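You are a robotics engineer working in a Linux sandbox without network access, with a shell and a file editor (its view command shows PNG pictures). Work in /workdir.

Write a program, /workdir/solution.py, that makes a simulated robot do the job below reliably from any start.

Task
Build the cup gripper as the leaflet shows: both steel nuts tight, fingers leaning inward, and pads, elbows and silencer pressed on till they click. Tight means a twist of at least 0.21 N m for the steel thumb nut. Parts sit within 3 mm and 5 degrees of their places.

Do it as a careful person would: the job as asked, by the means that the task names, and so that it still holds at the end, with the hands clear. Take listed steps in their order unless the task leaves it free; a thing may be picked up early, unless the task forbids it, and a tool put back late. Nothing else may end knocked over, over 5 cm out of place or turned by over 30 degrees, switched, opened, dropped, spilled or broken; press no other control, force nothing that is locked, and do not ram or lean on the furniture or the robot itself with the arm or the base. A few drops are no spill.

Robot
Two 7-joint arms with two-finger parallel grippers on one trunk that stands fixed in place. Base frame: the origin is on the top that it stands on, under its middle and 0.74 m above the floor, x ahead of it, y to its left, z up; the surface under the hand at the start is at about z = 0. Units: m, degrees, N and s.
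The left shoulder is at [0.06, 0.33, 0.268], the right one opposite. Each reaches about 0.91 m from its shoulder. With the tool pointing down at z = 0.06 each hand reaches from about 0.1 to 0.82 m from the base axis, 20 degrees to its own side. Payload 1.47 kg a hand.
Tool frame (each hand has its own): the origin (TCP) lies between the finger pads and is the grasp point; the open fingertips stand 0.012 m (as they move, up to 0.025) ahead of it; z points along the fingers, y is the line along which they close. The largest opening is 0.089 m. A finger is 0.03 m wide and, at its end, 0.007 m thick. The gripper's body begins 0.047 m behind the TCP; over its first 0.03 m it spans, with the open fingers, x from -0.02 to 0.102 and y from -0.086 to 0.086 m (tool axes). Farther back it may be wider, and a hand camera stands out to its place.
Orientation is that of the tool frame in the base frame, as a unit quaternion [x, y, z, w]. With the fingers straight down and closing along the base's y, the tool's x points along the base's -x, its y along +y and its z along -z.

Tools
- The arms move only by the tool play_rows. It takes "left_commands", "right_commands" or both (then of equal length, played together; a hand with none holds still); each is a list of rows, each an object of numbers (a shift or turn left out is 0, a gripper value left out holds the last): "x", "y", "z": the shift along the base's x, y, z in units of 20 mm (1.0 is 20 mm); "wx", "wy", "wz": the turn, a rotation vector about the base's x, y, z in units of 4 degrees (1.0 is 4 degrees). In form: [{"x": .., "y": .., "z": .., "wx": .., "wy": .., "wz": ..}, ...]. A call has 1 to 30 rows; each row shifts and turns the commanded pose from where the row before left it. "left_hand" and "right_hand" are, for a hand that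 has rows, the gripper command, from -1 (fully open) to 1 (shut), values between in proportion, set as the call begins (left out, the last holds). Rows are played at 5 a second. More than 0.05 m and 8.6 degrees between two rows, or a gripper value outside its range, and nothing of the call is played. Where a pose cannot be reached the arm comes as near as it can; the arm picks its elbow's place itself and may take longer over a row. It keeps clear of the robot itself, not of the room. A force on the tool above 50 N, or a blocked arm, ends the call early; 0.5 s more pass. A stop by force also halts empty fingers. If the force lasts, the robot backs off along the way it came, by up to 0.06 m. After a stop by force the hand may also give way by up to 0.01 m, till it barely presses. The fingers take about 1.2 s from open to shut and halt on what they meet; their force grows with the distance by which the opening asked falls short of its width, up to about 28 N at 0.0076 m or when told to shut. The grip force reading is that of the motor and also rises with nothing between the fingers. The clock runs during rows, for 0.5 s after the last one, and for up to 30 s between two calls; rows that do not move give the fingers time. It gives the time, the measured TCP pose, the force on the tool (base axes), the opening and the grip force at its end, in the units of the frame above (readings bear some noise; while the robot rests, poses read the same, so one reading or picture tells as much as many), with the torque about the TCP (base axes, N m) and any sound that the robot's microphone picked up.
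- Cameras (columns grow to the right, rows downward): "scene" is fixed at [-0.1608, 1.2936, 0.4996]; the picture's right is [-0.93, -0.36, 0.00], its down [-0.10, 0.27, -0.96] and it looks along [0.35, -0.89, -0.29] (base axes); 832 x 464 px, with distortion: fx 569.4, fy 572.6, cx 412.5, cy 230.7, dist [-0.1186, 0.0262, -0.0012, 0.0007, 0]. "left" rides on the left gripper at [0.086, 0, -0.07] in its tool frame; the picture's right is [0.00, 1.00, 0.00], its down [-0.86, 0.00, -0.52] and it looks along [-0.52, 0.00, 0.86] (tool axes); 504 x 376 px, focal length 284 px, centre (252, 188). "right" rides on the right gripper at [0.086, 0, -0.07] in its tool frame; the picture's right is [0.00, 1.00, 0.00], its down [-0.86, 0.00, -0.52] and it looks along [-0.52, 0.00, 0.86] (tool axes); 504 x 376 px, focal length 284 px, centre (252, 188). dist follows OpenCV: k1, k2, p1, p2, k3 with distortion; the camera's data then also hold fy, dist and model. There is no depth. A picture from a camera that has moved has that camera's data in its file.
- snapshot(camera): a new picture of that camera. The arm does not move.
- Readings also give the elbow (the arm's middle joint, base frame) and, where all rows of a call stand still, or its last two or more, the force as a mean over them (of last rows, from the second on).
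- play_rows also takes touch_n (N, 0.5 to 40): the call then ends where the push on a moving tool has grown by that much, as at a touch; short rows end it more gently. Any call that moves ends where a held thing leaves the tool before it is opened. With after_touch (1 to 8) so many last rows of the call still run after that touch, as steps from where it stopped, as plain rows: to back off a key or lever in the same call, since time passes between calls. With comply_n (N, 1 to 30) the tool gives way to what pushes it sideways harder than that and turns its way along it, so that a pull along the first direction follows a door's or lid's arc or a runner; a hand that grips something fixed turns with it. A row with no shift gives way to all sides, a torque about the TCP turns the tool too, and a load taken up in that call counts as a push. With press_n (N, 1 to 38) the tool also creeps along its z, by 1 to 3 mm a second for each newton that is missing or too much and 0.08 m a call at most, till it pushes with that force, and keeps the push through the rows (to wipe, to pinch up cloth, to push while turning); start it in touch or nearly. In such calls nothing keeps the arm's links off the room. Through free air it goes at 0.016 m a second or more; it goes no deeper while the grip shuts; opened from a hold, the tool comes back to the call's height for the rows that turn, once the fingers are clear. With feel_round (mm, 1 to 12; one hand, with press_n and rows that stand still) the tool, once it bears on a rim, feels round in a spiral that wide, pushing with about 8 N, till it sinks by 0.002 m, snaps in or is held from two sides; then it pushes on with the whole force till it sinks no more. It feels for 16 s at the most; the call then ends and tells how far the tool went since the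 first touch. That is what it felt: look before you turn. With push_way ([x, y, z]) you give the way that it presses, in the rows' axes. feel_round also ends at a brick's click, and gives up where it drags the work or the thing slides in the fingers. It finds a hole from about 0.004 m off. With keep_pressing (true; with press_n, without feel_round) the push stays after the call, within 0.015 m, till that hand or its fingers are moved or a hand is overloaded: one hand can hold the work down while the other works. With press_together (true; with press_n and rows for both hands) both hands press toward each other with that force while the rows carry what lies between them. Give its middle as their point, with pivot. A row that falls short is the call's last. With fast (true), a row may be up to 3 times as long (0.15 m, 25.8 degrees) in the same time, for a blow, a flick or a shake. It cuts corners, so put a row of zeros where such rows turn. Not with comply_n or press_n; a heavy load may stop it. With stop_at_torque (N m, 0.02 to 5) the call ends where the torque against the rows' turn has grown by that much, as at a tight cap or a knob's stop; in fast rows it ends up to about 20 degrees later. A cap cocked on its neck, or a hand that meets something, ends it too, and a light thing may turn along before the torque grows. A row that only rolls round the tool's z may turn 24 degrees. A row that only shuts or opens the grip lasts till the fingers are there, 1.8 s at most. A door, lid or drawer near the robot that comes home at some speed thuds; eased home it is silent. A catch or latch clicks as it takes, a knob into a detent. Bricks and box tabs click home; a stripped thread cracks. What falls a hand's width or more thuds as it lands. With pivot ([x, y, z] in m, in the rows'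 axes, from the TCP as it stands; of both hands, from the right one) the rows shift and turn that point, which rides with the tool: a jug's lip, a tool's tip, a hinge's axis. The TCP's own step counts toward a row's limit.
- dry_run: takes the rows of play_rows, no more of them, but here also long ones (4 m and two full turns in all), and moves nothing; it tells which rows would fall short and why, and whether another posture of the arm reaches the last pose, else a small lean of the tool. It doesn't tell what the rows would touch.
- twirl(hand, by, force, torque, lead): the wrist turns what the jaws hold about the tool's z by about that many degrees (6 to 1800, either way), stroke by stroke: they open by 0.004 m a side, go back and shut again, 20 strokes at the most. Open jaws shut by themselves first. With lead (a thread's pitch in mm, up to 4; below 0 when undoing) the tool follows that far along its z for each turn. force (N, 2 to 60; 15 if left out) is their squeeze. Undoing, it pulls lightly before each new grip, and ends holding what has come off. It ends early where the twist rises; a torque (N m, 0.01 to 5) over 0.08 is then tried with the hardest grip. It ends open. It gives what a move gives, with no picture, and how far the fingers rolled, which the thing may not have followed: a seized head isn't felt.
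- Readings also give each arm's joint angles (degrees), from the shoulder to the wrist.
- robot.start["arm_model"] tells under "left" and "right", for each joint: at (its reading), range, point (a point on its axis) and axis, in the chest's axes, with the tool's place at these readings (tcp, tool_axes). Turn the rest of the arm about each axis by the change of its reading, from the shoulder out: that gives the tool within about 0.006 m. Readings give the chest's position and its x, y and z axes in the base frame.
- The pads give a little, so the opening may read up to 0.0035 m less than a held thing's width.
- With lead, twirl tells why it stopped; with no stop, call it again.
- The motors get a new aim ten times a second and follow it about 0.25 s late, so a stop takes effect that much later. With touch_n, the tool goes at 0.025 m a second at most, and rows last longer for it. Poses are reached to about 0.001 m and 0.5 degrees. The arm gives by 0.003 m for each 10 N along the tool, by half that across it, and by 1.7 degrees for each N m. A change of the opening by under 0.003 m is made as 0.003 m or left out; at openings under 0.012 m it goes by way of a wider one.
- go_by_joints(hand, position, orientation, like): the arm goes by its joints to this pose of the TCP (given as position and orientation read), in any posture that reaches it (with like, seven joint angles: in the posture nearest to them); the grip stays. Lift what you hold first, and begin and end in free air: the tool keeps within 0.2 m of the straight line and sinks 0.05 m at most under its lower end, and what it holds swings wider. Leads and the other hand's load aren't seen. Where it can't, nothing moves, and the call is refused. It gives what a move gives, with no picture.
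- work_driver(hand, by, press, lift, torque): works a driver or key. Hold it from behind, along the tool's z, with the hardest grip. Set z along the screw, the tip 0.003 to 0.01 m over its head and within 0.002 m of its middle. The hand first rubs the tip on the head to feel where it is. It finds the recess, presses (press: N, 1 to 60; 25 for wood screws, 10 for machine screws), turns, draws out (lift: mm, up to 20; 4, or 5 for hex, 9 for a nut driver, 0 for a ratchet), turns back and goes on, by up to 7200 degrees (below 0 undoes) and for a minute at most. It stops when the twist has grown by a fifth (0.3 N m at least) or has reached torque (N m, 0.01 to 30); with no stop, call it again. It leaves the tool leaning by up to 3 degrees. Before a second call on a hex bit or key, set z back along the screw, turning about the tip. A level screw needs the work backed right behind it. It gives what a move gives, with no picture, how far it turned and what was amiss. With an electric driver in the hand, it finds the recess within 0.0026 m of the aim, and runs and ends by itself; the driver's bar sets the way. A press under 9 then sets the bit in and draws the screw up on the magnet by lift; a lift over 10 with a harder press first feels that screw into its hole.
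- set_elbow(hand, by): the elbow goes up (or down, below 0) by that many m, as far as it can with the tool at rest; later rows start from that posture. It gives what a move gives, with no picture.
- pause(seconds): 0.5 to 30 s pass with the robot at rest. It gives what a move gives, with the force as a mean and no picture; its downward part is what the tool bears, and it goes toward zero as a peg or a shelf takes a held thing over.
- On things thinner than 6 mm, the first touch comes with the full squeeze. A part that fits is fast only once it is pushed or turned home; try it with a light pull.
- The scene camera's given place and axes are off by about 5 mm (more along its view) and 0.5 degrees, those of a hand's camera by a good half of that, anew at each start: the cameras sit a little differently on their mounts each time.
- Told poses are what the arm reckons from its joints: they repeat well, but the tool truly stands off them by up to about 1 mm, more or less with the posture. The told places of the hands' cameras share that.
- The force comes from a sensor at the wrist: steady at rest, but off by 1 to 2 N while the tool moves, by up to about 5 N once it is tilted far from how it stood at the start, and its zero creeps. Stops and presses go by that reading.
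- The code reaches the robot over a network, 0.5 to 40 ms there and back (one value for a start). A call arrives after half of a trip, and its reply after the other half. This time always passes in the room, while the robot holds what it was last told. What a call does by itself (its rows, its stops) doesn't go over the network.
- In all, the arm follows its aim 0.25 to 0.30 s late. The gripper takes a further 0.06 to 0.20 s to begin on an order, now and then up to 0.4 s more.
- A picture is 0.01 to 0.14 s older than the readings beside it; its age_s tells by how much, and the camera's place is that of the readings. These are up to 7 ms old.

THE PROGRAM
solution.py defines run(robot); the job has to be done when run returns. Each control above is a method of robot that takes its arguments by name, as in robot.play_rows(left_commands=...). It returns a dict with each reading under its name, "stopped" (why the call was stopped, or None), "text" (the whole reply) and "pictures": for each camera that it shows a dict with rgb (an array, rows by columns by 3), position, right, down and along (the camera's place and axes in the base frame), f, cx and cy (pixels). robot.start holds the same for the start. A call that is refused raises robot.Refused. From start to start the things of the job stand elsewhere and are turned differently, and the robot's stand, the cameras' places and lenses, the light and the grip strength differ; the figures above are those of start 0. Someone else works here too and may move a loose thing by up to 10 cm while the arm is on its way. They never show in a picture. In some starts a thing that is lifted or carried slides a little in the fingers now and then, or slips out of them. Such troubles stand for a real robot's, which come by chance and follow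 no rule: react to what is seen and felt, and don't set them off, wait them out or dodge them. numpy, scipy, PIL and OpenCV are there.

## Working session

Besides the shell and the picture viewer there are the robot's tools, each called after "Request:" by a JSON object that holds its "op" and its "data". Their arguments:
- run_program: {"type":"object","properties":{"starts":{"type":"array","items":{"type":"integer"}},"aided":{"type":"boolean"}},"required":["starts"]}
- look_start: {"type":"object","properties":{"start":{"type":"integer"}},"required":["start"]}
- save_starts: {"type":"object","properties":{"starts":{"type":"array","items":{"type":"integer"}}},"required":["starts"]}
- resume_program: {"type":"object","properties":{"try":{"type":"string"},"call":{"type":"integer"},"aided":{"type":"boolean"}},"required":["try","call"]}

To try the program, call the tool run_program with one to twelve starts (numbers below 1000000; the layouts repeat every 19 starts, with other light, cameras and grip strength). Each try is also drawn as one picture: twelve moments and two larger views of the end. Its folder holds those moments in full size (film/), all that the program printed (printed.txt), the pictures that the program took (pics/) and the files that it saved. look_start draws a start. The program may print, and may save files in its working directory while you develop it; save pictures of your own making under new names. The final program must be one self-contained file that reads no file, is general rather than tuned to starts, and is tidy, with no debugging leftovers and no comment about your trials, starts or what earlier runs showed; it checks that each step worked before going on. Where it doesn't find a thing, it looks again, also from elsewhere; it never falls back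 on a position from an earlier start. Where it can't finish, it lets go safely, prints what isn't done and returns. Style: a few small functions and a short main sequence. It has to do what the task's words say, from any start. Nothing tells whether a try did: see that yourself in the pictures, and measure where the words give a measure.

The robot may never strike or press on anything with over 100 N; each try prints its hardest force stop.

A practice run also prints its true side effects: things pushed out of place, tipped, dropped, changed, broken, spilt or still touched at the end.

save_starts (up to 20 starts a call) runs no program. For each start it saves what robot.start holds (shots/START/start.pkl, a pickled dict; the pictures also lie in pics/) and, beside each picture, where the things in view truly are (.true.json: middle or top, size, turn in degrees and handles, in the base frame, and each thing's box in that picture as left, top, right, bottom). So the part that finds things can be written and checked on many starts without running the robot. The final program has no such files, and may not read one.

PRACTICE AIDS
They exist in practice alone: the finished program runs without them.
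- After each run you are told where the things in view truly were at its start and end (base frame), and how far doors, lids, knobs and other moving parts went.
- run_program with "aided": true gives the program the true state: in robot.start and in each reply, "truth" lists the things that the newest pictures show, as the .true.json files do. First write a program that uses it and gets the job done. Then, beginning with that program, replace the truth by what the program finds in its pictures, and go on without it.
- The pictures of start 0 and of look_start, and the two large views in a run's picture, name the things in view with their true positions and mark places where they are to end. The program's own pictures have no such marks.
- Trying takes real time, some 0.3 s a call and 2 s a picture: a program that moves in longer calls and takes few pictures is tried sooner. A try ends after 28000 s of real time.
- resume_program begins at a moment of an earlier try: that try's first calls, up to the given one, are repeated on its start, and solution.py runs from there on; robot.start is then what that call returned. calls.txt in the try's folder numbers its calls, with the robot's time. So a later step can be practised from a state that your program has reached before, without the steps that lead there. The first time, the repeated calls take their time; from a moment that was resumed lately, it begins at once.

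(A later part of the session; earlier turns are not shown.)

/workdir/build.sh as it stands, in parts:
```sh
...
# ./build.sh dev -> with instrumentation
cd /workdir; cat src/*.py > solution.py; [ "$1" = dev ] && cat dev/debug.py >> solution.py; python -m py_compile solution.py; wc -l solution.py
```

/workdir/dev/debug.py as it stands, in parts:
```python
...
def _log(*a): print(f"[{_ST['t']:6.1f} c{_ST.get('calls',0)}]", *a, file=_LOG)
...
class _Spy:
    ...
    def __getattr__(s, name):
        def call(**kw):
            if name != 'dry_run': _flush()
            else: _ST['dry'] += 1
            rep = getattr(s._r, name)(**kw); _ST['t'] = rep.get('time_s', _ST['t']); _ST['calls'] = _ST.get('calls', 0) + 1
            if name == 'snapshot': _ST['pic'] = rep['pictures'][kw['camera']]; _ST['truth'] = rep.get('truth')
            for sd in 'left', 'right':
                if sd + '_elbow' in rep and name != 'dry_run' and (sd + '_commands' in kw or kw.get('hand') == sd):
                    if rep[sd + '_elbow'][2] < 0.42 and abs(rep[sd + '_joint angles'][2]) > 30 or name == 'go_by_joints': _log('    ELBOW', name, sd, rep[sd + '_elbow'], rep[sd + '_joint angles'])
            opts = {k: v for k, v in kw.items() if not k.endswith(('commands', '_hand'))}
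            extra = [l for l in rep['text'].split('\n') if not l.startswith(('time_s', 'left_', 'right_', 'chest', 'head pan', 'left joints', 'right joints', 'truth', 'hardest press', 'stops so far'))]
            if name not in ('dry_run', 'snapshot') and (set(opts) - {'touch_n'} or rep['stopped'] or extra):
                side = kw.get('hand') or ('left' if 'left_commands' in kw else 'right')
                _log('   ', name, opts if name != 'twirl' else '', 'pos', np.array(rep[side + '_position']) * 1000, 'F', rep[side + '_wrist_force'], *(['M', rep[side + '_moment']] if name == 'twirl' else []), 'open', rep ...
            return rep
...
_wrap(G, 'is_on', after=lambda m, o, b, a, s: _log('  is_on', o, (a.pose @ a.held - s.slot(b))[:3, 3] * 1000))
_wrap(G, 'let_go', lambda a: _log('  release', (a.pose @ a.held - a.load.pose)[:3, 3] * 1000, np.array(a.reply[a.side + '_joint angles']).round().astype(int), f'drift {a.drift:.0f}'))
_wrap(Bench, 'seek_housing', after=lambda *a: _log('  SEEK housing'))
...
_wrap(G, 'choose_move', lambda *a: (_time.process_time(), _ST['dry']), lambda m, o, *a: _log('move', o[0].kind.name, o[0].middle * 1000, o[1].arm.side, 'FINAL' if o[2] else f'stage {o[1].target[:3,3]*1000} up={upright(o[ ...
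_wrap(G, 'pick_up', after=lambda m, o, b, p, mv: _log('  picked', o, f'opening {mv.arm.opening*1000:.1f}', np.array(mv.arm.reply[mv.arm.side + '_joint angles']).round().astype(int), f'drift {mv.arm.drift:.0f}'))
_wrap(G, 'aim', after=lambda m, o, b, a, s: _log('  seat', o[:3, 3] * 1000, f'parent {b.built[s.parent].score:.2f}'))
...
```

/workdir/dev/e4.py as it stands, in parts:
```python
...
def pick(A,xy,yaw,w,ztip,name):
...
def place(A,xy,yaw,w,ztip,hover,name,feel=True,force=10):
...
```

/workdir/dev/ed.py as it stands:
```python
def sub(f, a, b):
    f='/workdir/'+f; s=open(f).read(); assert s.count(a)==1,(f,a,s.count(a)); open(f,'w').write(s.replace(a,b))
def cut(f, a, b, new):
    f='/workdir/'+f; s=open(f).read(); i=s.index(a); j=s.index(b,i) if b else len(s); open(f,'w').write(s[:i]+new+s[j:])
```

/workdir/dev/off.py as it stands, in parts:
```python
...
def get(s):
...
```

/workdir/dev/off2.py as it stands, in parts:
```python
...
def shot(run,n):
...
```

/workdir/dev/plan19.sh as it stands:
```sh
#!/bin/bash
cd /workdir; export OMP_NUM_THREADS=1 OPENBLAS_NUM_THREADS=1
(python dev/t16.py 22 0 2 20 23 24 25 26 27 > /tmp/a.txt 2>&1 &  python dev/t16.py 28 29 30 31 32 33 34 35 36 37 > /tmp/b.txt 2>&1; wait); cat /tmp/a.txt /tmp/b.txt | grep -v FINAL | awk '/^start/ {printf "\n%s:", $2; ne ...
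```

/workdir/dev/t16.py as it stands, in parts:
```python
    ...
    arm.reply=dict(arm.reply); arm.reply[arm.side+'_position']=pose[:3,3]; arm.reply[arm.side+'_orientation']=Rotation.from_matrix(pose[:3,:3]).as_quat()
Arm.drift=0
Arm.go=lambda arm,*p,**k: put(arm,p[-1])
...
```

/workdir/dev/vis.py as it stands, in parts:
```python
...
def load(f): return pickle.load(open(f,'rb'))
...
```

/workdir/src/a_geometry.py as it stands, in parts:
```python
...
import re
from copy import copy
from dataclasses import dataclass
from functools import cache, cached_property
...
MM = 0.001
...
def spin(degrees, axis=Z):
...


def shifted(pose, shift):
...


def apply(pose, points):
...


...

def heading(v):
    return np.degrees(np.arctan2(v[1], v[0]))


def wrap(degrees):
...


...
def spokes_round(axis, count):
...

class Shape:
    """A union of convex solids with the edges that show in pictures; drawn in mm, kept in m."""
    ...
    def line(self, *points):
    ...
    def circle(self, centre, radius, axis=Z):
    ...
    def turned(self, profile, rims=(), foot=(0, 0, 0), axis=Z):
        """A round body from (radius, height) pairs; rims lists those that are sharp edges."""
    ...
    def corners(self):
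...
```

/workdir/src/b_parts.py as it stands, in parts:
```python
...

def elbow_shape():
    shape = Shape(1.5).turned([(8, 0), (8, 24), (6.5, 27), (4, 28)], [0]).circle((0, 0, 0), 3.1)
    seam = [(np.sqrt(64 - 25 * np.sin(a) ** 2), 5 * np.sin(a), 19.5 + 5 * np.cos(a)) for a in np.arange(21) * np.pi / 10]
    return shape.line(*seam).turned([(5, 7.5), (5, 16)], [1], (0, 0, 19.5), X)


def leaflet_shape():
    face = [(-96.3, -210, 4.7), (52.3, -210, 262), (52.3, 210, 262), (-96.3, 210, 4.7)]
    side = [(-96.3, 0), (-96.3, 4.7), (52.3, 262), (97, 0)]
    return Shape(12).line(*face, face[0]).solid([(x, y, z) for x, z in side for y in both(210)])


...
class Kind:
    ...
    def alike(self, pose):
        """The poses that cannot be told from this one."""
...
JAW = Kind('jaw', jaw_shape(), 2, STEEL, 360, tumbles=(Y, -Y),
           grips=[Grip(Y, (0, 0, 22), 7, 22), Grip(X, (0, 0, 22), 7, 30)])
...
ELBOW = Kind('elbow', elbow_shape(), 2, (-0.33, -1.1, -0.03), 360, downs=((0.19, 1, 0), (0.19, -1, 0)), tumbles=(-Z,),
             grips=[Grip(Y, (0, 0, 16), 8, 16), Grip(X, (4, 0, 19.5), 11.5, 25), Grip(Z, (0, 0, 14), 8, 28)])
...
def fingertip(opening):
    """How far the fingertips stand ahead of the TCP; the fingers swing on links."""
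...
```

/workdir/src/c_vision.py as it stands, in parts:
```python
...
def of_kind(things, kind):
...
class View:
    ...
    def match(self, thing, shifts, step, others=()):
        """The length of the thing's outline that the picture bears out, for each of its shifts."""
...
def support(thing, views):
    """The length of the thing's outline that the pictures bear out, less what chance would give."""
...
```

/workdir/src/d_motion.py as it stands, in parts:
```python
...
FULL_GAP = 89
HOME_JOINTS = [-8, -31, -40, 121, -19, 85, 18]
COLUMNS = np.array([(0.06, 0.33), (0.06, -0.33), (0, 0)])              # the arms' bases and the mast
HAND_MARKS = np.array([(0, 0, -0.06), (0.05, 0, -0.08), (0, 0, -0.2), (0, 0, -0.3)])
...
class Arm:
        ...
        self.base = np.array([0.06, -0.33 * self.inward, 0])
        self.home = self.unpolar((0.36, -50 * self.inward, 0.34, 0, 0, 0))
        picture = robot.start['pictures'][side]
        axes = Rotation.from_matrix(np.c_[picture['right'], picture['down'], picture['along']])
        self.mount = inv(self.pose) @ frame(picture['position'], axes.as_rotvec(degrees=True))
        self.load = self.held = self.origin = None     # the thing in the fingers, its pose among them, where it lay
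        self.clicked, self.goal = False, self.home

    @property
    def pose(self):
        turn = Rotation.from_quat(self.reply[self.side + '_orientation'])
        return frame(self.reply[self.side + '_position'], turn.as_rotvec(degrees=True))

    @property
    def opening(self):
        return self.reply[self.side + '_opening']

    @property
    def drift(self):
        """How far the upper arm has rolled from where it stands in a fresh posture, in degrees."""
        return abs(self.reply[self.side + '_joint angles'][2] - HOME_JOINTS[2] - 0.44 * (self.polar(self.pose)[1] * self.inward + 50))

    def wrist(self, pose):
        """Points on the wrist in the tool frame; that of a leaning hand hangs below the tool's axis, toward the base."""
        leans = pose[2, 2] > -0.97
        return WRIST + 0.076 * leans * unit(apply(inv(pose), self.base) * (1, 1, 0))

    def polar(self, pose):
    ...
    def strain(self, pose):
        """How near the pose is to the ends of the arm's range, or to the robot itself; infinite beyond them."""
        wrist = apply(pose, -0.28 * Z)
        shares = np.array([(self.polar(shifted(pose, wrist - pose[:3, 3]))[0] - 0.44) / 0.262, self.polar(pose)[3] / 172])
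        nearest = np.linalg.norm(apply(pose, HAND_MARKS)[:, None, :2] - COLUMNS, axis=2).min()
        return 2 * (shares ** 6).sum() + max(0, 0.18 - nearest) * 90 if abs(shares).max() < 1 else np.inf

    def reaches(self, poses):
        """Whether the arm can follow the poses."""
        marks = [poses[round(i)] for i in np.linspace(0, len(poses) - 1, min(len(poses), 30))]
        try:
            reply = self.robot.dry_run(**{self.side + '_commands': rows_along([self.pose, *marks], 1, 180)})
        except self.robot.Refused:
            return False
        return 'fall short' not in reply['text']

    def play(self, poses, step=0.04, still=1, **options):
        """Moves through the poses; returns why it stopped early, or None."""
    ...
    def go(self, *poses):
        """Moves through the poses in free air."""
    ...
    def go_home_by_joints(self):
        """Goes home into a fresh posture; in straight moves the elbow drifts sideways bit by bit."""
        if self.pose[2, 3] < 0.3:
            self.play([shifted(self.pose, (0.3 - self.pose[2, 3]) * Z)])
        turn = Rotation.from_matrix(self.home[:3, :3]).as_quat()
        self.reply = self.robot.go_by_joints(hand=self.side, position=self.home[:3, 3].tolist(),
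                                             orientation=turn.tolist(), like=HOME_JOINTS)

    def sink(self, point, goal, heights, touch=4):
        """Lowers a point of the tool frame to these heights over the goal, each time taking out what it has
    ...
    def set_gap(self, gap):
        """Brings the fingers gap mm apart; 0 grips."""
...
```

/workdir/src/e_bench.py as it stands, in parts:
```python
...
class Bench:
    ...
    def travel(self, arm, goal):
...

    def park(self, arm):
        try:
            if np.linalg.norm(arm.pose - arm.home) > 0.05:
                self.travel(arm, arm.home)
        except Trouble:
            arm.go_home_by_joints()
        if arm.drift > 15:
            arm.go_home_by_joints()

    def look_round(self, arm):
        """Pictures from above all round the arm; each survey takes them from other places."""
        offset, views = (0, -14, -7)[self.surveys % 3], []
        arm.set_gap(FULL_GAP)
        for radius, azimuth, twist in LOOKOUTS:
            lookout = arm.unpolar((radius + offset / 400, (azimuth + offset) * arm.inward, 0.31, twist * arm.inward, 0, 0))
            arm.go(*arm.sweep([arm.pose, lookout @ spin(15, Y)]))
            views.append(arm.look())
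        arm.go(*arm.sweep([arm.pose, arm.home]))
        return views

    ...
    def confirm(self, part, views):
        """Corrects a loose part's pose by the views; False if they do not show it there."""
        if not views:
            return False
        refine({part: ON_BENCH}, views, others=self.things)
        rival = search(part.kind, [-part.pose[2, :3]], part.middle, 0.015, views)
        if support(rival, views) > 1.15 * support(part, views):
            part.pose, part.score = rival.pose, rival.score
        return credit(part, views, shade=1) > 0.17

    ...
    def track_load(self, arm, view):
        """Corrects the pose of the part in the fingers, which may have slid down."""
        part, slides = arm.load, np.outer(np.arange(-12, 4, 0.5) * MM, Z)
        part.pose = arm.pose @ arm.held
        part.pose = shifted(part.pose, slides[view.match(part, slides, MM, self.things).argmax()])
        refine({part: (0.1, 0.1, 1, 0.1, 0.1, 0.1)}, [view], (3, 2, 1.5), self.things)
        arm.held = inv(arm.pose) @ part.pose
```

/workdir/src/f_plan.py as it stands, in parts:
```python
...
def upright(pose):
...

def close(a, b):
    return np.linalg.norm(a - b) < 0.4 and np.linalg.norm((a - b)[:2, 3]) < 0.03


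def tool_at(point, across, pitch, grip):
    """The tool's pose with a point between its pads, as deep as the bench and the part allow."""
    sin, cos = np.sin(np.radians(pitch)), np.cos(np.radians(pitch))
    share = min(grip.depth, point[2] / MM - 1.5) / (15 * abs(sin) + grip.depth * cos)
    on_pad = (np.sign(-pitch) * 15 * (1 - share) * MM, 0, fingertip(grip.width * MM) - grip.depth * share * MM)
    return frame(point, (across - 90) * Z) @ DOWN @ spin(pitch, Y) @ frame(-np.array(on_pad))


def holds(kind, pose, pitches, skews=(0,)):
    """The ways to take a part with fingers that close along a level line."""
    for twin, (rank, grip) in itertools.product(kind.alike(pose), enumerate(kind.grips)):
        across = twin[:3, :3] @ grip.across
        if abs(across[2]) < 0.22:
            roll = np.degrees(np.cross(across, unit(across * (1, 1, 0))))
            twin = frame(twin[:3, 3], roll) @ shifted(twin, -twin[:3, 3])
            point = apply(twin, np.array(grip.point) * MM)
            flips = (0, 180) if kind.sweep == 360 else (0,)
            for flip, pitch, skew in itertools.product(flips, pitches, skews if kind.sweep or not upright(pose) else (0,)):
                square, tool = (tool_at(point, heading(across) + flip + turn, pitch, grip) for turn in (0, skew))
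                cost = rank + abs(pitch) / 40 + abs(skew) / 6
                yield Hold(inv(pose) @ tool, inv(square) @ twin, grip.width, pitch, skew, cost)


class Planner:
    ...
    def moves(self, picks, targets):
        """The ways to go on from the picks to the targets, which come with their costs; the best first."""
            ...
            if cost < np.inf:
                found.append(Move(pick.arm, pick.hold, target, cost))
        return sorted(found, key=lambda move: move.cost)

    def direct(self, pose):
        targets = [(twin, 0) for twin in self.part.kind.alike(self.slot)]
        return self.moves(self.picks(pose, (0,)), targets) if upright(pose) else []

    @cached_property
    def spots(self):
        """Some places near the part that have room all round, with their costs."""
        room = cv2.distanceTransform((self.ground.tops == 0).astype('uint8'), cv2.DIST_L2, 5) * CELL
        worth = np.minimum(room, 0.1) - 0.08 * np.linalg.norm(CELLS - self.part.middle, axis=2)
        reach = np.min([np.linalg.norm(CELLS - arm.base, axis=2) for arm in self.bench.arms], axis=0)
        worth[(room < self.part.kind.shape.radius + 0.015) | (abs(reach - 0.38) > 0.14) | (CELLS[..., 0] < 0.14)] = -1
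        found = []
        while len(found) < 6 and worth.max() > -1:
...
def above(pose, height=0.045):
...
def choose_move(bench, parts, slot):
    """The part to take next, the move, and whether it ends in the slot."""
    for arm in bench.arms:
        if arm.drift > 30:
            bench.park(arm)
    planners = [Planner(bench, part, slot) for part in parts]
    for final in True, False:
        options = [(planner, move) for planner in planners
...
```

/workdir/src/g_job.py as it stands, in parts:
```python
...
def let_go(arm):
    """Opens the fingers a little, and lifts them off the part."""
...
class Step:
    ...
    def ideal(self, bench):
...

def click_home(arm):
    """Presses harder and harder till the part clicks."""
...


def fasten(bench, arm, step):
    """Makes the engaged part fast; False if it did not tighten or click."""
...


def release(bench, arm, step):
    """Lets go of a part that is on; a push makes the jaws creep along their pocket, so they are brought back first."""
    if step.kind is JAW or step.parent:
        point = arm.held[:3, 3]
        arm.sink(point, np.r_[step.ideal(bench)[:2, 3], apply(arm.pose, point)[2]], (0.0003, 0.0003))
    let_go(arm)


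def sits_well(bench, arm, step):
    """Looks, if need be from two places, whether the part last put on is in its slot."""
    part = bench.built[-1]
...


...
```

```bash
cd /workdir && python - <<'E'
exec(open('/workdir/dev/ed.py').read())
cut('src/b_parts.py','def elbow_shape','def leaflet_shape','''def elbow_shape():
    shape = Shape(1.5).turned([(7.7, 0), (7.7, 23.5), (6.6, 26.5), (4, 28.3)], [0, 2]).circle((0, 0, 0), 3.1)
    seam = [(np.sqrt(7.7 ** 2 - y ** 2), y, 19.9 + z) for _, y, z in 5 * spokes_round(X, 20)]
    return shape.line(*seam, seam[0]).turned([(5, 6), (5, 15.7)], [1], (0, 0, 19.9), X)


''')
sub('src/e_bench.py',"""slides[view.match(part, slides, MM, self.things).argmax()])""","""slides[(view.match(part, slides, MM, self.things) - abs(slides[:, 2]) / 2).argmax()])""")
cut('src/d_motion.py','''    @property
    def drift''','    def wrist','''    @property
    def force(self):
        return np.array(self.reply[self.side + '_wrist_force'])

    @property
    def askew(self):
        """Whether the elbow has drifted sideways, as it does bit by bit in straight moves."""
        _, pitch, roll, *_ = self.reply[self.side + '_joint angles']
        return pitch < -40 or abs(roll) > 42

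''')
sub('src/d_motion.py','''"""Goes home into a fresh posture; in straight moves the elbow drifts sideways bit by bit."""''','''"""Goes home into a fresh posture, with the elbow up."""''')
sub('src/d_motion.py',"HOME_JOINTS = [-8, -31, -40, 121, -19, 85, 18]","HOME_JOINTS = [-5, -29, -34, 121, -16, 85, 16]")
cut('src/d_motion.py','''        wrist = apply(pose, -0.28 * Z)''','    def reaches','''        radius, _, _, twist, _, inward_lean = self.polar(pose)
        shares = np.array([(np.linalg.norm((apply(pose, -0.28 * Z) - self.base)[:2]) - 0.44) / 0.262, twist / 172])
        nearest = np.linalg.norm(apply(pose, HAND_MARKS)[:, None, :2] - COLUMNS, axis=2).min()
        straight = -inward_lean - 100 * max(radius - 0.2, 0.1)     # a hand in line with the forearm swings the elbow out
        return 2 * (shares ** 6).sum() + 90 * max(0, 0.18 - nearest) + max(0, straight) if abs(shares).max() < 1 else np.inf

''')
cut('src/e_bench.py',"    def park(self","    def look_round",'''    def park(self, arm):
        if arm.askew or not close(arm.pose, arm.home):
            with suppress(Trouble):
                self.travel(arm, arm.home)
            arm.go_home_by_joints()

''')
sub('src/a_geometry.py',"from copy import copy\n","from contextlib import suppress\nfrom copy import copy\n")
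cut('src/f_plan.py','def close(','def tool_at','')
sub('src/a_geometry.py','def heading(v):','''def close(a, b):
    """Whether two poses stand over the same spot, turned much alike."""
    return np.linalg.norm(a - b) < 0.4 and np.linalg.norm((a - b)[:2, 3]) < 0.03


def heading(v):''')
sub('src/f_plan.py',"if arm.drift > 30:","if arm.askew:")
cut('src/f_plan.py',"    def direct(self","    @cached_property",'''    def direct(self, pose):
        """The moves from this pose to the slot; only a kind's best grip is true enough for that."""
        if not upright(pose):
            return []
        picks = [pick for pick in self.picks(pose, (0,)) if pick.hold.width == self.part.kind.grips[0].width]
        return self.moves(picks, [(twin, 0) for twin in self.part.kind.alike(self.slot)])

''')
cut('src/g_job.py','def click_home','def fasten','''def press(arm, forces):
    """Pushes down harder and harder till a click is heard, and gives way to what pushes the hand sideways."""
    for force in forces:
        if not arm.clicked:
            arm.play([shifted(arm.pose, arm.force * (1, 1, 0) * 0.15 * MM)], still=3, press_n=force)
    return arm.clicked


def click_home(arm):
    """Presses the part home; as it slides in the fingers under a hard push, the last of it is done from above."""
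    if not press(arm, (9, 12, 15, 17, 19)):
        top = apply(arm.pose @ arm.held, arm.load.kind.shape.corners[:, 2].max() * Z)
        let_go(arm)
        arm.set_gap(0)
        arm.sink(fingertip(0) * Z, top, (0.012, 0.005, -0.005))
        press(arm, (12, 17, 22, 27, 33))
        arm.go(above(arm.pose, 0.03))
        arm.set_gap(35)
    return arm.clicked


''')
cut('src/g_job.py','def release(','def sits_well','''def release(bench, arm, step):
    """Lets go of a part that is on; the jaws tend to creep inward, so they are drawn back first."""
    if arm.load and (step.kind is JAW or step.parent):
        point, aside = arm.held[:3, 3], bench.built[0].pose[:3, 1] * np.sign(step.place[1]) * 0.6 * MM
        arm.sink(point, np.r_[step.ideal(bench)[:2, 3], apply(arm.pose, point)[2]] + aside, (0.0003, 0.0003))
    if arm.load:
        let_go(arm)


''')
sub('dev/t16.py',"Arm.drift=0","Arm.askew=False\nArm.go_home_by_joints=lambda a:0")
sub('dev/debug.py',", f'drift {mv.arm.drift:.0f}'))",", 'elbow'))")
sub('dev/debug.py',", f'drift {a.drift:.0f}'))",", 'elbow'))")
sub('dev/debug.py',"lambda a: _log('  release'","lambda a: a.load and _log('  release'")
sub('dev/debug.py',"abs(rep[sd + '_joint angles'][2]) > 30 or name == 'go_by_joints':","rep[sd + '_joint angles'][1] < -30 and rep['time_s'] > _ST.get('el', 0) + 5: _ST['el'] = rep['time_s'];")
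sub('dev/debug.py',"if name not in ('dry_run', 'snapshot') and","if name not in ('dry_run', 'snapshot', 'go_by_joints') and")
E
cat > dev/t22.py <<'E'
exec(open('/workdir/dev/off2.py').read())
sets=[('021_start35',69,70),('021_start29',50,51),('021_start0',51,52),('021_start35',76,77),('021_start29',44,45),('021_start0',43,44)]
class B(Bench):
    def __init__(s): pass
for run,*ns in sets:
    vs=[shot(run,n) for n in ns]; v,things,d=vs[0]
    t=min(of_kind(things,ELBOW),key=lambda t:np.linalg.norm(t.middle-v.tool[:3,3])); b=B(); b.things=things
    tr=min([q for q in d['truth'] or [] if 'elbow' in q['name']],key=lambda q:np.linalg.norm(q['centre']-t.middle))
    out=[]; p0=t.pose
    for e in (0,8,15,-20):
        t.pose=p0@spin(e); ok=b.confirm(t,[x[0] for x in vs]); out.append(f"{wrap(heading(t.pose[:3,0])+90-tr['yaw']):.1f}({t.score:.2f})")
    print(run,out)
for run,n in ('021_start35',71),('021_start35',72),('021_start29',52),('021_start0',53),('021_start0',64),('021_start0',60):
    v,things,d=shot(run,n); b=B(); b.things=things; a=v.arm; h=a.held; out=[]
    for dz in (0,-0.004,0.002):
        a.held=shifted(h,(0,0,dz)); b.track_load(a,v); out.append(round((a.held-h)[2,3]*1000,1))
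    print(run,n,a.load.kind.name,out,f'{a.load.score:.2f}')
E
export OMP_NUM_THREADS=1 OPENBLAS_NUM_THREADS=1; python dev/t22.py
```

```text
021_start35 ['5.3(0.45)', '0.0(0.58)', '0.0(0.58)', '0.0(0.58)']
021_start29 ['6.7(0.41)', '0.6(0.48)', '0.5(0.48)', '0.5(0.48)']
021_start0 ['1.1(0.58)', '0.9(0.58)', '1.0(0.57)', '1.0(0.57)']
021_start35 ['5.4(0.47)', '0.4(0.58)', '0.4(0.58)', '0.3(0.58)']
021_start29 ['0.1(0.61)', '0.1(0.61)', '0.1(0.61)', '0.1(0.61)']
021_start0 ['0.3(0.53)', '0.2(0.53)', '0.2(0.53)', '0.2(0.53)']
021_start35 71 elbow [np.float64(-0.2), np.float64(-0.2), np.float64(-0.2)] 0.31
021_start35 72 elbow [np.float64(0.7), np.float64(0.7), np.float64(1.0)] 0.29
021_start29 52 elbow [np.float64(0.2), np.float64(0.2), np.float64(0.2)] 0.37
021_start0 53 elbow [np.float64(0.0), np.float64(0.0), np.float64(0.0)] 0.51
021_start0 64 pad [np.float64(-0.8), np.float64(-0.8), np.float64(-0.8)] 0.18
021_start0 60 finger [np.float64(0.0), np.float64(0.0), np.float64(0.0)] 0.28
```

```bash
cd /workdir && python - <<'E'
exec(open('/workdir/dev/ed.py').read())
cut('src/f_plan.py',"            roll = np.degrees","            point = apply(twin","")
sub('src/e_bench.py',"if support(rival, views) > 1.15 * support(part, views):","if support(rival, views) > support(part, views) * (1 if close(rival.pose, part.pose) else 1.15):")
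E
export OMP_NUM_THREADS=1 OPENBLAS_NUM_THREADS=1; python dev/t22.py | head -6; time dev/plan19.sh
```

```text
021_start35 ['0.0(0.58)', '0.0(0.58)', '0.0(0.58)', '0.0(0.58)']
021_start29 ['0.6(0.48)', '0.6(0.48)', '0.5(0.48)', '0.5(0.48)']
021_start0 ['1.1(0.58)', '0.9(0.58)', '1.0(0.57)', '1.0(0.57)']
021_start35 ['0.3(0.58)', '0.4(0.58)', '0.4(0.58)', '0.3(0.58)']
021_start29 ['0.1(0.61)', '0.1(0.61)', '0.1(0.61)', '0.1(0.61)']
021_start0 ['0.3(0.53)', '0.2(0.53)', '0.2(0.53)', '0.2(0.53)']

22: nut U4.9 ; silencer U7.1 ; elbow U6.1 ; elbow L12.9 ; elbow U6.0 ;
0: silencer L10.5 ; silencer U4.2 ; elbow L12.3 ; elbow U5.6 ; elbow L16.7 ; elbow U5.9 ;
2: nut U1.3 ; silencer U7.2 ; elbow U8.0 ; elbow U10.5 ;
20: silencer U7.2 ; elbow L14.3 ; elbow U5.4 ; FAIL !! no arm can carry the elbow; pad U5.1 ;
23: jaw U1.3 ; jaw U2.3 ; silencer U7.7 ; elbow U13.5 ; FAIL !! no arm can carry the elbow;
24: silencer U7.5 ; elbow L12.8 ; elbow U5.5 ; elbow L15.5 ; elbow U5.9 ;
25: silencer U9.9 ; elbow L14.6 ; elbow U5.9 ; elbow L16.9 ; elbow U5.6 ;
26: jaw U3.5 ; silencer L14.6 ; silencer U4.1 ; elbow U5.8 ; elbow L13.0 ; elbow U5.6 ;
27: silencer L9.7 ; silencer U4.4 ; elbow U8.6 ; elbow L13.0 ; elbow U6.0 ;
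28: silencer U7.1 ; elbow L12.2 ; elbow U5.4 ; elbow L16.5 ; elbow U5.7 ;
29: silencer L23.3 ; silencer U4.4 ; elbow L13.3 ; elbow U5.8 ; elbow L17.1 ; elbow U6.1 ; finger U1.4 ; finger U4.7 ;
30: jaw U4.1 ; jaw U6.3 ; silencer U4.4 ; elbow U9.3 ; elbow L12.7 ; elbow U5.6 ;
31: silencer U4.8 ; elbow U9.0 ; elbow L12.8 ; elbow U5.6 ;
32: silencer U4.2 ; elbow U7.1 ; elbow U18.3 ; finger U13.3 ;
33: silencer L10.9 ; silencer U4.1 ; elbow U6.5 ; elbow L12.5 ; elbow U5.6 ;
34: silencer U9.5 ; elbow U6.9 ; elbow U10.8 ;
35: jaw U3.8 ; jaw U4.5 ; silencer L21.4 ; silencer U4.1 ; elbow U9.1 ; elbow U14.0 ;
36: silencer L9.3 ; silencer U4.4 ; elbow U12.2 ; elbow L21.6 ; elbow U8.3 ; pad U8.9 ;
37: silencer U8.7 ; elbow U13.1 ; elbow L14.7 ; elbow U5.7 ;
real	3m9.634s
user	5m50.157s
sys	0m2.931s
```

```bash
cd /workdir && cat build.sh && wc -l src/*.py && cat src/a_geometry.py src/b_parts.py
```

```text
#!/bin/sh
# ./build.sh dev -> with instrumentation
cd /workdir; cat src/*.py > solution.py; [ "$1" = dev ] && cat dev/debug.py >> solution.py; python -m py_compile solution.py; wc -l solution.py
  178 src/a_geometry.py
  170 src/b_parts.py
  379 src/c_vision.py
  170 src/d_motion.py
  141 src/e_bench.py
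  160 src/f_plan.py
  278 src/g_job.py
 1476 total
"""Builds the cup gripper with two arms, guided by the hand cameras and the wrist force."""
import itertools
import re
from contextlib import suppress
from copy import copy
from dataclasses import dataclass
from functools import cache, cached_property

import cv2
import numpy as np
from scipy.ndimage import maximum_filter1d
from scipy.spatial import ConvexHull
from scipy.spatial.transform import Rotation

MM = 0.001
X, Y, Z = np.eye(3)


class Trouble(Exception):
    """A step did not work out."""


# ---------------------------------------------------------------- geometry

def unit(v):
    return v / (np.linalg.norm(v, axis=-1, keepdims=True) + 1e-12)


def frame(position=(0, 0, 0), turn=(0, 0, 0)):
    """A 4x4 pose from a position and a rotation vector in degrees."""
    pose = np.eye(4)
    pose[:3, :3] = cv2.Rodrigues(np.radians(np.array(turn, float)))[0]
    pose[:3, 3] = position
    return pose


def spin(degrees, axis=Z):
    return frame(turn=degrees * np.asarray(axis))


def shifted(pose, shift):
    return frame(shift) @ pose


def apply(pose, points):
    return np.asarray(points) @ pose[:3, :3].T + pose[:3, 3]


def turn_between(a, b):
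    """The rotation vector (degrees, base axes) that takes pose a to pose b."""
    return Rotation.from_matrix(b[:3, :3] @ a[:3, :3].T).as_rotvec(degrees=True)


def close(a, b):
    """Whether two poses stand over the same spot, turned much alike."""
    return np.linalg.norm(a - b) < 0.4 and np.linalg.norm((a - b)[:2, 3]) < 0.03


def heading(v):
    return np.degrees(np.arctan2(v[1], v[0]))


def wrap(degrees):
    return (degrees + 180) % 360 - 180


inv = np.linalg.inv
DOWN = spin(180, Y)


def spokes_round(axis, count):
    angle = 2 * np.pi * np.arange(count)[:, None] / count
    first = unit(np.cross(Y, axis))
    return np.cos(angle) * first + np.sin(angle) * np.cross(axis, first)


class Shape:
    """A union of convex solids with the edges that show in pictures; drawn in mm, kept in m."""

    def __init__(self, step=2.0):
        self.step = step
        self.hulls = []
        self.solids = []                  # half spaces, one array per solid
        self.edges = np.zeros((0, 6))     # point, tangent
        self.rings = np.zeros((0, 8))     # centre, axis, radius, slope of round faces

    def solid(self, points):
        self.hulls.append(ConvexHull(np.asarray(points, float) * MM))
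        self.solids.append(np.unique(self.hulls[-1].equations.round(7), axis=0))
        return self

    def shares(self, length):
        count = max(1, round(length / self.step))
        return (np.arange(count)[:, None] + 0.5) / count

    def line(self, *points):
        for a, b in itertools.pairwise(np.array(points, float)):
            along = a + self.shares(np.linalg.norm(b - a)) * (b - a)
            self.edges = np.r_[self.edges, np.c_[along * MM, np.tile(unit(b - a), (len(along), 1))]]
        return self

    def rectangle(self, xs, ys, z):
        return self.line(*[(xs[i], ys[j], z) for i, j in ((0, 0), (1, 0), (1, 1), (0, 1), (0, 0))])

    def prism(self, outline, ys):
        """An outline in x and z, drawn out along y."""
        near, far = ([(x, y, z) for x, z in outline] for y in ys)
        for a, b in zip(near, far):
            self.line(a, b)
        return self.line(*near, near[0]).line(*far, far[0]).solid(near + far)

    def box(self, xs, ys, zs):
        return self.prism([(xs[0], zs[0]), (xs[1], zs[0]), (xs[1], zs[1]), (xs[0], zs[1])], ys)

    def circle(self, centre, radius, axis=Z):
        spokes = spokes_round(axis, max(8, round(2 * np.pi * radius / self.step)))
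        self.edges = np.r_[self.edges, np.c_[(centre + radius * spokes) * MM, np.cross(axis, spokes)]]
        return self

    def turned(self, profile, rims=(), foot=(0, 0, 0), axis=Z):
        """A round body from (radius, height) pairs; rims lists those that are sharp edges."""
        for (r0, h0), (r1, h1) in itertools.pairwise(profile):
            if h1 > h0:
                self.solid(np.concatenate([foot + h * axis + r * spokes_round(axis, 16)
                                           for r, h in ((r0, h0), (r1, h1))]))
                for t in self.shares(np.hypot(r1 - r0, h1 - h0))[:, 0]:
                    centre, radius = foot + (h0 + t * (h1 - h0)) * axis, r0 + t * (r1 - r0)
                    self.rings = np.r_[self.rings, [[*centre * MM, *axis, radius * MM, (r1 - r0) / (h1 - h0)]]]
        for radius, height in (profile[i] for i in rims):
            self.circle(foot + height * axis, radius, axis)
        return self

    @cached_property
    def corners(self):
        return np.concatenate([hull.points for hull in self.hulls])

    @cached_property
    def middle(self):
        return (self.corners.min(0) + self.corners.max(0)) / 2

    @cached_property
    def radius(self):
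        return np.linalg.norm(self.corners - self.middle, axis=1).max()

    @cached_property
    def cloud(self):
        """Points all over the surface, about 6 mm apart."""
        found = []
        for a, b, c in np.concatenate([hull.points[hull.simplices] for hull in self.hulls]):
            count = int(np.linalg.norm([a - b, b - c, c - a], axis=1).max() / (6 * MM)) + 1
            i, j = np.array(np.tril_indices(count + 1))[..., None] / count
            found.append(a + i * (b - a) + j * (c - b))
        found = np.concatenate([self.corners, *found])
        return found[np.unique((found / (5 * MM)).round(), axis=0, return_index=True)[1]]

    def contour(self, eye):
        """Points and tangents of the edges and outlines that can be seen from eye."""
        centre, axis, radius, slope = np.split(self.rings, [3, 6, 7], axis=1)
        height = ((eye - centre) * axis).sum(1, keepdims=True)
        side = eye - centre - height * axis
        cos = (radius + slope * height) / (np.linalg.norm(side, axis=1, keepdims=True) + 1e-9)
        found = [self.edges]
        for sin in np.sqrt(np.maximum(1 - cos ** 2, 0)) * np.array([1, -1])[:, None, None]:
            spoke = cos * unit(side) + sin * np.cross(axis, unit(side))
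            found.append(np.c_[centre + radius * spoke, unit(axis + slope * spoke)][abs(cos[:, 0]) < 0.97])
        found = np.concatenate(found)
        found = found[self.entry(eye, found[:, :3], -0.25 * MM) == 1]
        return found[:, :3], found[:, 3:]

    def entry(self, starts, ends, grow=0.0):
        """The share of each line from start to end that lies before the shape; 1 where it is not met."""
        first = np.ones(len(ends))
        for planes in self.solids:
            rate = (ends - starts) @ planes[:, :3].T + 1e-12
            cut = (grow - starts @ planes[:, :3].T - planes[:, 3]) / rate
            enter, leave = np.where(rate < 0, cut, 0).max(1), np.where(rate > 0, cut, 1).min(1)
            first = np.where(enter < np.minimum(leave, first), enter, first)
        return first


# ---------------------------------------------------------------- the parts and the robot's hand

def both(half):
    return -half, half


def housing_shape():
    shape = Shape(4).box(both(28), both(113), (0, 35)).box((-66, -28), both(68), (0, 15))
    shape.rectangle(both(15.1), both(73.4), 35)
    for y in (-100, 100):
        shape.turned([(4.2, 46), (4.2, 62), (3.2, 63)], [2], (0, y, 0))
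    for y, radius in ((-48, 2.8), (0, 4.2), (48, 2.8)):
        shape.turned([(radius, 15), (radius, 25), (radius - 1, 26.5)], [0, 2], (-50, y, 0))
    return shape


def cover_shape():
    shape = Shape(4).box(both(28), both(113), (0.9, 11))
    for z, side in itertools.product((0.9, 11), (-1, 1)):
        shape.rectangle(both(11.4), (side * 25.2, side * 62.9), z).circle((0, side * 100, z), 4)
    return shape.circle((0, 0, 11), 6).circle((0, 0, 0.9), 6)


def jaw_shape():
    shape = Shape().prism([(-27.5, 0), (25.8, 0), (35.5, 11), (-27.5, 11)], both(15))
    shape.box(both(14.7), both(10.6), (11, 29))
    for x in (-9, 9):
        shape.turned([(2.8, 29), (2.8, 39.5), (1.8, 40.5)], [0, 2], (x, 0, 0))
    return shape


def finger_shape():
    outline = [(-15, 0), (15, 0), (15, 12), (18.1, 50), (18.1, 57.5), (2.3, 57.5), (2.3, 50), (-15, 12)]
    shape = Shape()
    for y in both(10.9):
        shape.line(*[(x, y, z) for x, z in outline + outline[:1]])
    for x, z in (outline[i] for i in (0, 1, 4, 5, 7)):
        shape.line((x, -10.9, z), (x, 10.9, z))
    for slab in ((0, 1, 2, 7), (2, 3, 6, 7), (3, 4, 5, 6)):
        shape.solid([(outline[i][0], y, outline[i][1]) for i in slab for y in both(10.9)])
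    return shape.turned([(3.8, 57.5), (3.8, 74.7), (2.8, 75.7)], [0, 2], (10.2, 0, 0))


def piston_shape():
    return Shape().turned([(14.5, 0), (14.5, 13), (12, 13), (5.5, 27), (5.5, 46), (4.5, 47)], [0, 1, 5])


def nut_shape():
    shape = Shape().turned([(10, 0), (10, 8), (14.7, 8), (14.7, 20.5)], [0, 2, 3])
    return shape.circle((0, 0, 20.5), 4.2).circle((0, 0, 0), 4.2)


def silencer_shape():
    return Shape().turned([(10, 0), (10, 29.5), (7, 36)], [0, 2]).circle((0, 0, 0), 4.8)


def pad_shape():
    return Shape().turned([(10.8, 0), (10.8, 24.5)], [0, 1]).circle((0, 0, 0), 4)


def elbow_shape():
    shape = Shape(1.5).turned([(7.7, 0), (7.7, 23.5), (6.6, 26.5), (4, 28.3)], [0, 2]).circle((0, 0, 0), 3.1)
    seam = [(np.sqrt(7.7 ** 2 - y ** 2), y, 19.9 + z) for _, y, z in 5 * spokes_round(X, 20)]
    return shape.line(*seam, seam[0]).turned([(5, 6), (5, 15.7)], [1], (0, 0, 19.9), X)


def leaflet_shape():
    face = [(-96.3, -210, 4.7), (52.3, -210, 262), (52.3, 210, 262), (-96.3, 210, 4.7)]
    side = [(-96.3, 0), (-96.3, 4.7), (52.3, 262), (97, 0)]
    return Shape(12).line(*face, face[0]).solid([(x, y, z) for x, z in side for y in both(210)])


def stand_shape():
    """The robot's own feet: the camera mast on its bracket, and the two arms up to their shoulders."""
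    shape = Shape(50).turned([(48, 0), (48, 90)]).box((-110, 73), both(29), (85, 110)).box((-150, 18), both(18), (110, 700))
    for y in both(330):
        shape.turned([(64, 0), (64, 12), (50, 12), (50, 170), (65, 180), (65, 330)], foot=(60, y, 0))
        shape.box((-60, 60), (y - 25, y + 25), (0, 70))
    return shape


@dataclass
class Grip:
    across: np.ndarray     # the line along which the fingers close
    point: tuple           # where they meet, in mm
    depth: float           # how far the fingertips reach past that point, in mm
    width: float           # in mm


@dataclass(eq=False)
class Kind:
    name: str
    shape: Shape
    count: int
    colour: tuple          # brightness, redness and greenness beside the bench's
    sweep: int             # the range of turns about its z that has to be searched; 0 if it is round
    downs: tuple = (-Z,)   # its directions that point down as it is laid out
    tumbles: tuple = ()    # those that may point down after a fall
    grips: tuple = ()      # the best first

    def likeness(self, colours):
        """From 0 to 1, how well the colours agree with its own."""
        tolerance = np.array([0.6, 0.15 + 0.3 * abs(self.colour[1]), 0.15])
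        return np.exp(-(((colours - np.array(self.colour)) / tolerance) ** 2).sum(-1))

    def rest(self, down):
        """The pose at rest on the bench, with its middle over the origin."""
        turn = Rotation.align_vectors([-Z], [unit(np.array(down, float))])[0]
        pose = frame(turn=turn.as_rotvec(degrees=True))
        x, y, _ = apply(pose, self.shape.middle)
        return shifted(pose, (-x, -y, -apply(pose, self.shape.corners)[:, 2].min()))

    def alike(self, pose):
        """The poses that cannot be told from this one."""
        return [pose @ spin(yaw) for yaw in range(0, 360, self.sweep or 15)]


STEEL = (-0.1, -0.08, -0.02)
STAND = Kind('stand', stand_shape(), 1, STEEL, 360)
HOUSING = Kind('housing', housing_shape(), 1, (-1.05, -0.18, -0.05), 360)
LEAFLET = Kind('leaflet', leaflet_shape(), 2, (0.2, -0.09, -0.03), 30)
COVER = Kind('cover', cover_shape(), 1, (-0.55, -0.36, 0.36), 180, grips=[Grip(X, (0, 0, 6), 3.5, 56)])
PISTON = Kind('piston', piston_shape(), 1, (-0.8, 1.35, 0.41), 0, tumbles=(X, (1, 0, 0.26)),
              grips=[Grip(Y, (0, 0, 41), 8, 12)])
JAW = Kind('jaw', jaw_shape(), 2, STEEL, 360, tumbles=(Y, -Y),
           grips=[Grip(Y, (0, 0, 22), 7, 22), Grip(X, (0, 0, 22), 7, 30)])
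NUT = Kind('nut', nut_shape(), 2, STEEL, 0, tumbles=(Z, X), grips=[Grip(Y, (0, 0, 15), 5, 30)])
SILENCER = Kind('silencer', silencer_shape(), 1, (0.25, -0.06, -0.01), 0, downs=(X,), tumbles=(-Z, Z),
                grips=[Grip(Y, (0, 0, 22), 8, 20)])
ELBOW = Kind('elbow', elbow_shape(), 2, (-0.33, -1.1, -0.03), 360, downs=((0.19, 1, 0), (0.19, -1, 0)), tumbles=(-Z,),
             grips=[Grip(Y, (0, 0, 16), 8, 16), Grip(X, (4, 0, 19.5), 11.5, 25), Grip(Z, (0, 0, 14), 8, 28)])
FINGER = Kind('finger', finger_shape(), 2, STEEL, 360, tumbles=(Y, -Y),
              grips=[Grip(Y, (6, 0, 46), 8, 22), Grip(X, (10.2, 0, 54), 4, 16)])
PAD = Kind('pad', pad_shape(), 2, (-0.5, 1.42, 0.1), 0, tumbles=(X, Z), grips=[Grip(Y, (0, 0, 16), 8, 22)])


def fingertip(opening):
    """How far the fingertips stand ahead of the TCP; the fingers swing on links."""
    return np.sqrt(0.055 ** 2 - (opening / 2 - 0.009) ** 2) - 0.030


def finger_outline(gap):
    """The lines where the open fingers stand out against the bench, in the tool frame."""
    tip, shape = fingertip(gap * MM) / MM, Shape(0.7)
    for side in (-1, 1):
        for line in (((15, 7.7, -13), (15, 7.7, -2.5)), ((15, 2.7, -1.4), (15, 6.8, -1.4)), ((9, 13.1, -12), (9, 13.1, -30)),
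                     ((-12, 0, -1.8), (12, 0, -1.8)), ((-14, 0, -4), (-14, 0, -30))):
            shape.line(*[(x, side * (gap / 2 + y), tip + z) for x, y, z in line])
    return shape.solid(np.r_[np.eye(3), -np.eye(3)])


@cache
def hand_shape(gap):
    """The hand with its fingers gap mm apart, its camera and the wrist, in the tool frame."""
    tip, shape = fingertip(gap * MM) / MM, Shape(50)
    for side in (-1, 1):
        for half, outline in ((15, [(0, 0), (7.5, 0), (7.5, -38), (0, -38)]),
                              (9, [(2, -9), (13, -9), (13, -40), (2, -40)]),
                              (13, [(3, -38), (15, -38), (46, -62 - gap / 6), (40 - gap / 2, -110), (8 - gap / 2, -80)])):
            shape.solid([(x, side * (gap / 2 + y), tip + z) for x in both(half) for y, z in outline])
    shape.prism([(-20, -44), (33, -44), (38, -90), (38, -150), (-38, -150), (-38, -90)], both(52))
    shape.box((-57, -30), both(18), (-115, -80))
    shape.prism([(70, -80), (102, -60), (114, -80), (82, -102)], both(24))
    shape.prism([(30, -150), (30, -125), (82, -85), (95, -95)], both(15))
    return shape.turned([(42, -200), (42, -150)])


WRIST = Shape().turned([(35, -305), (62, -275), (62, -220), (35, -190)]).cloud[::5]
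```

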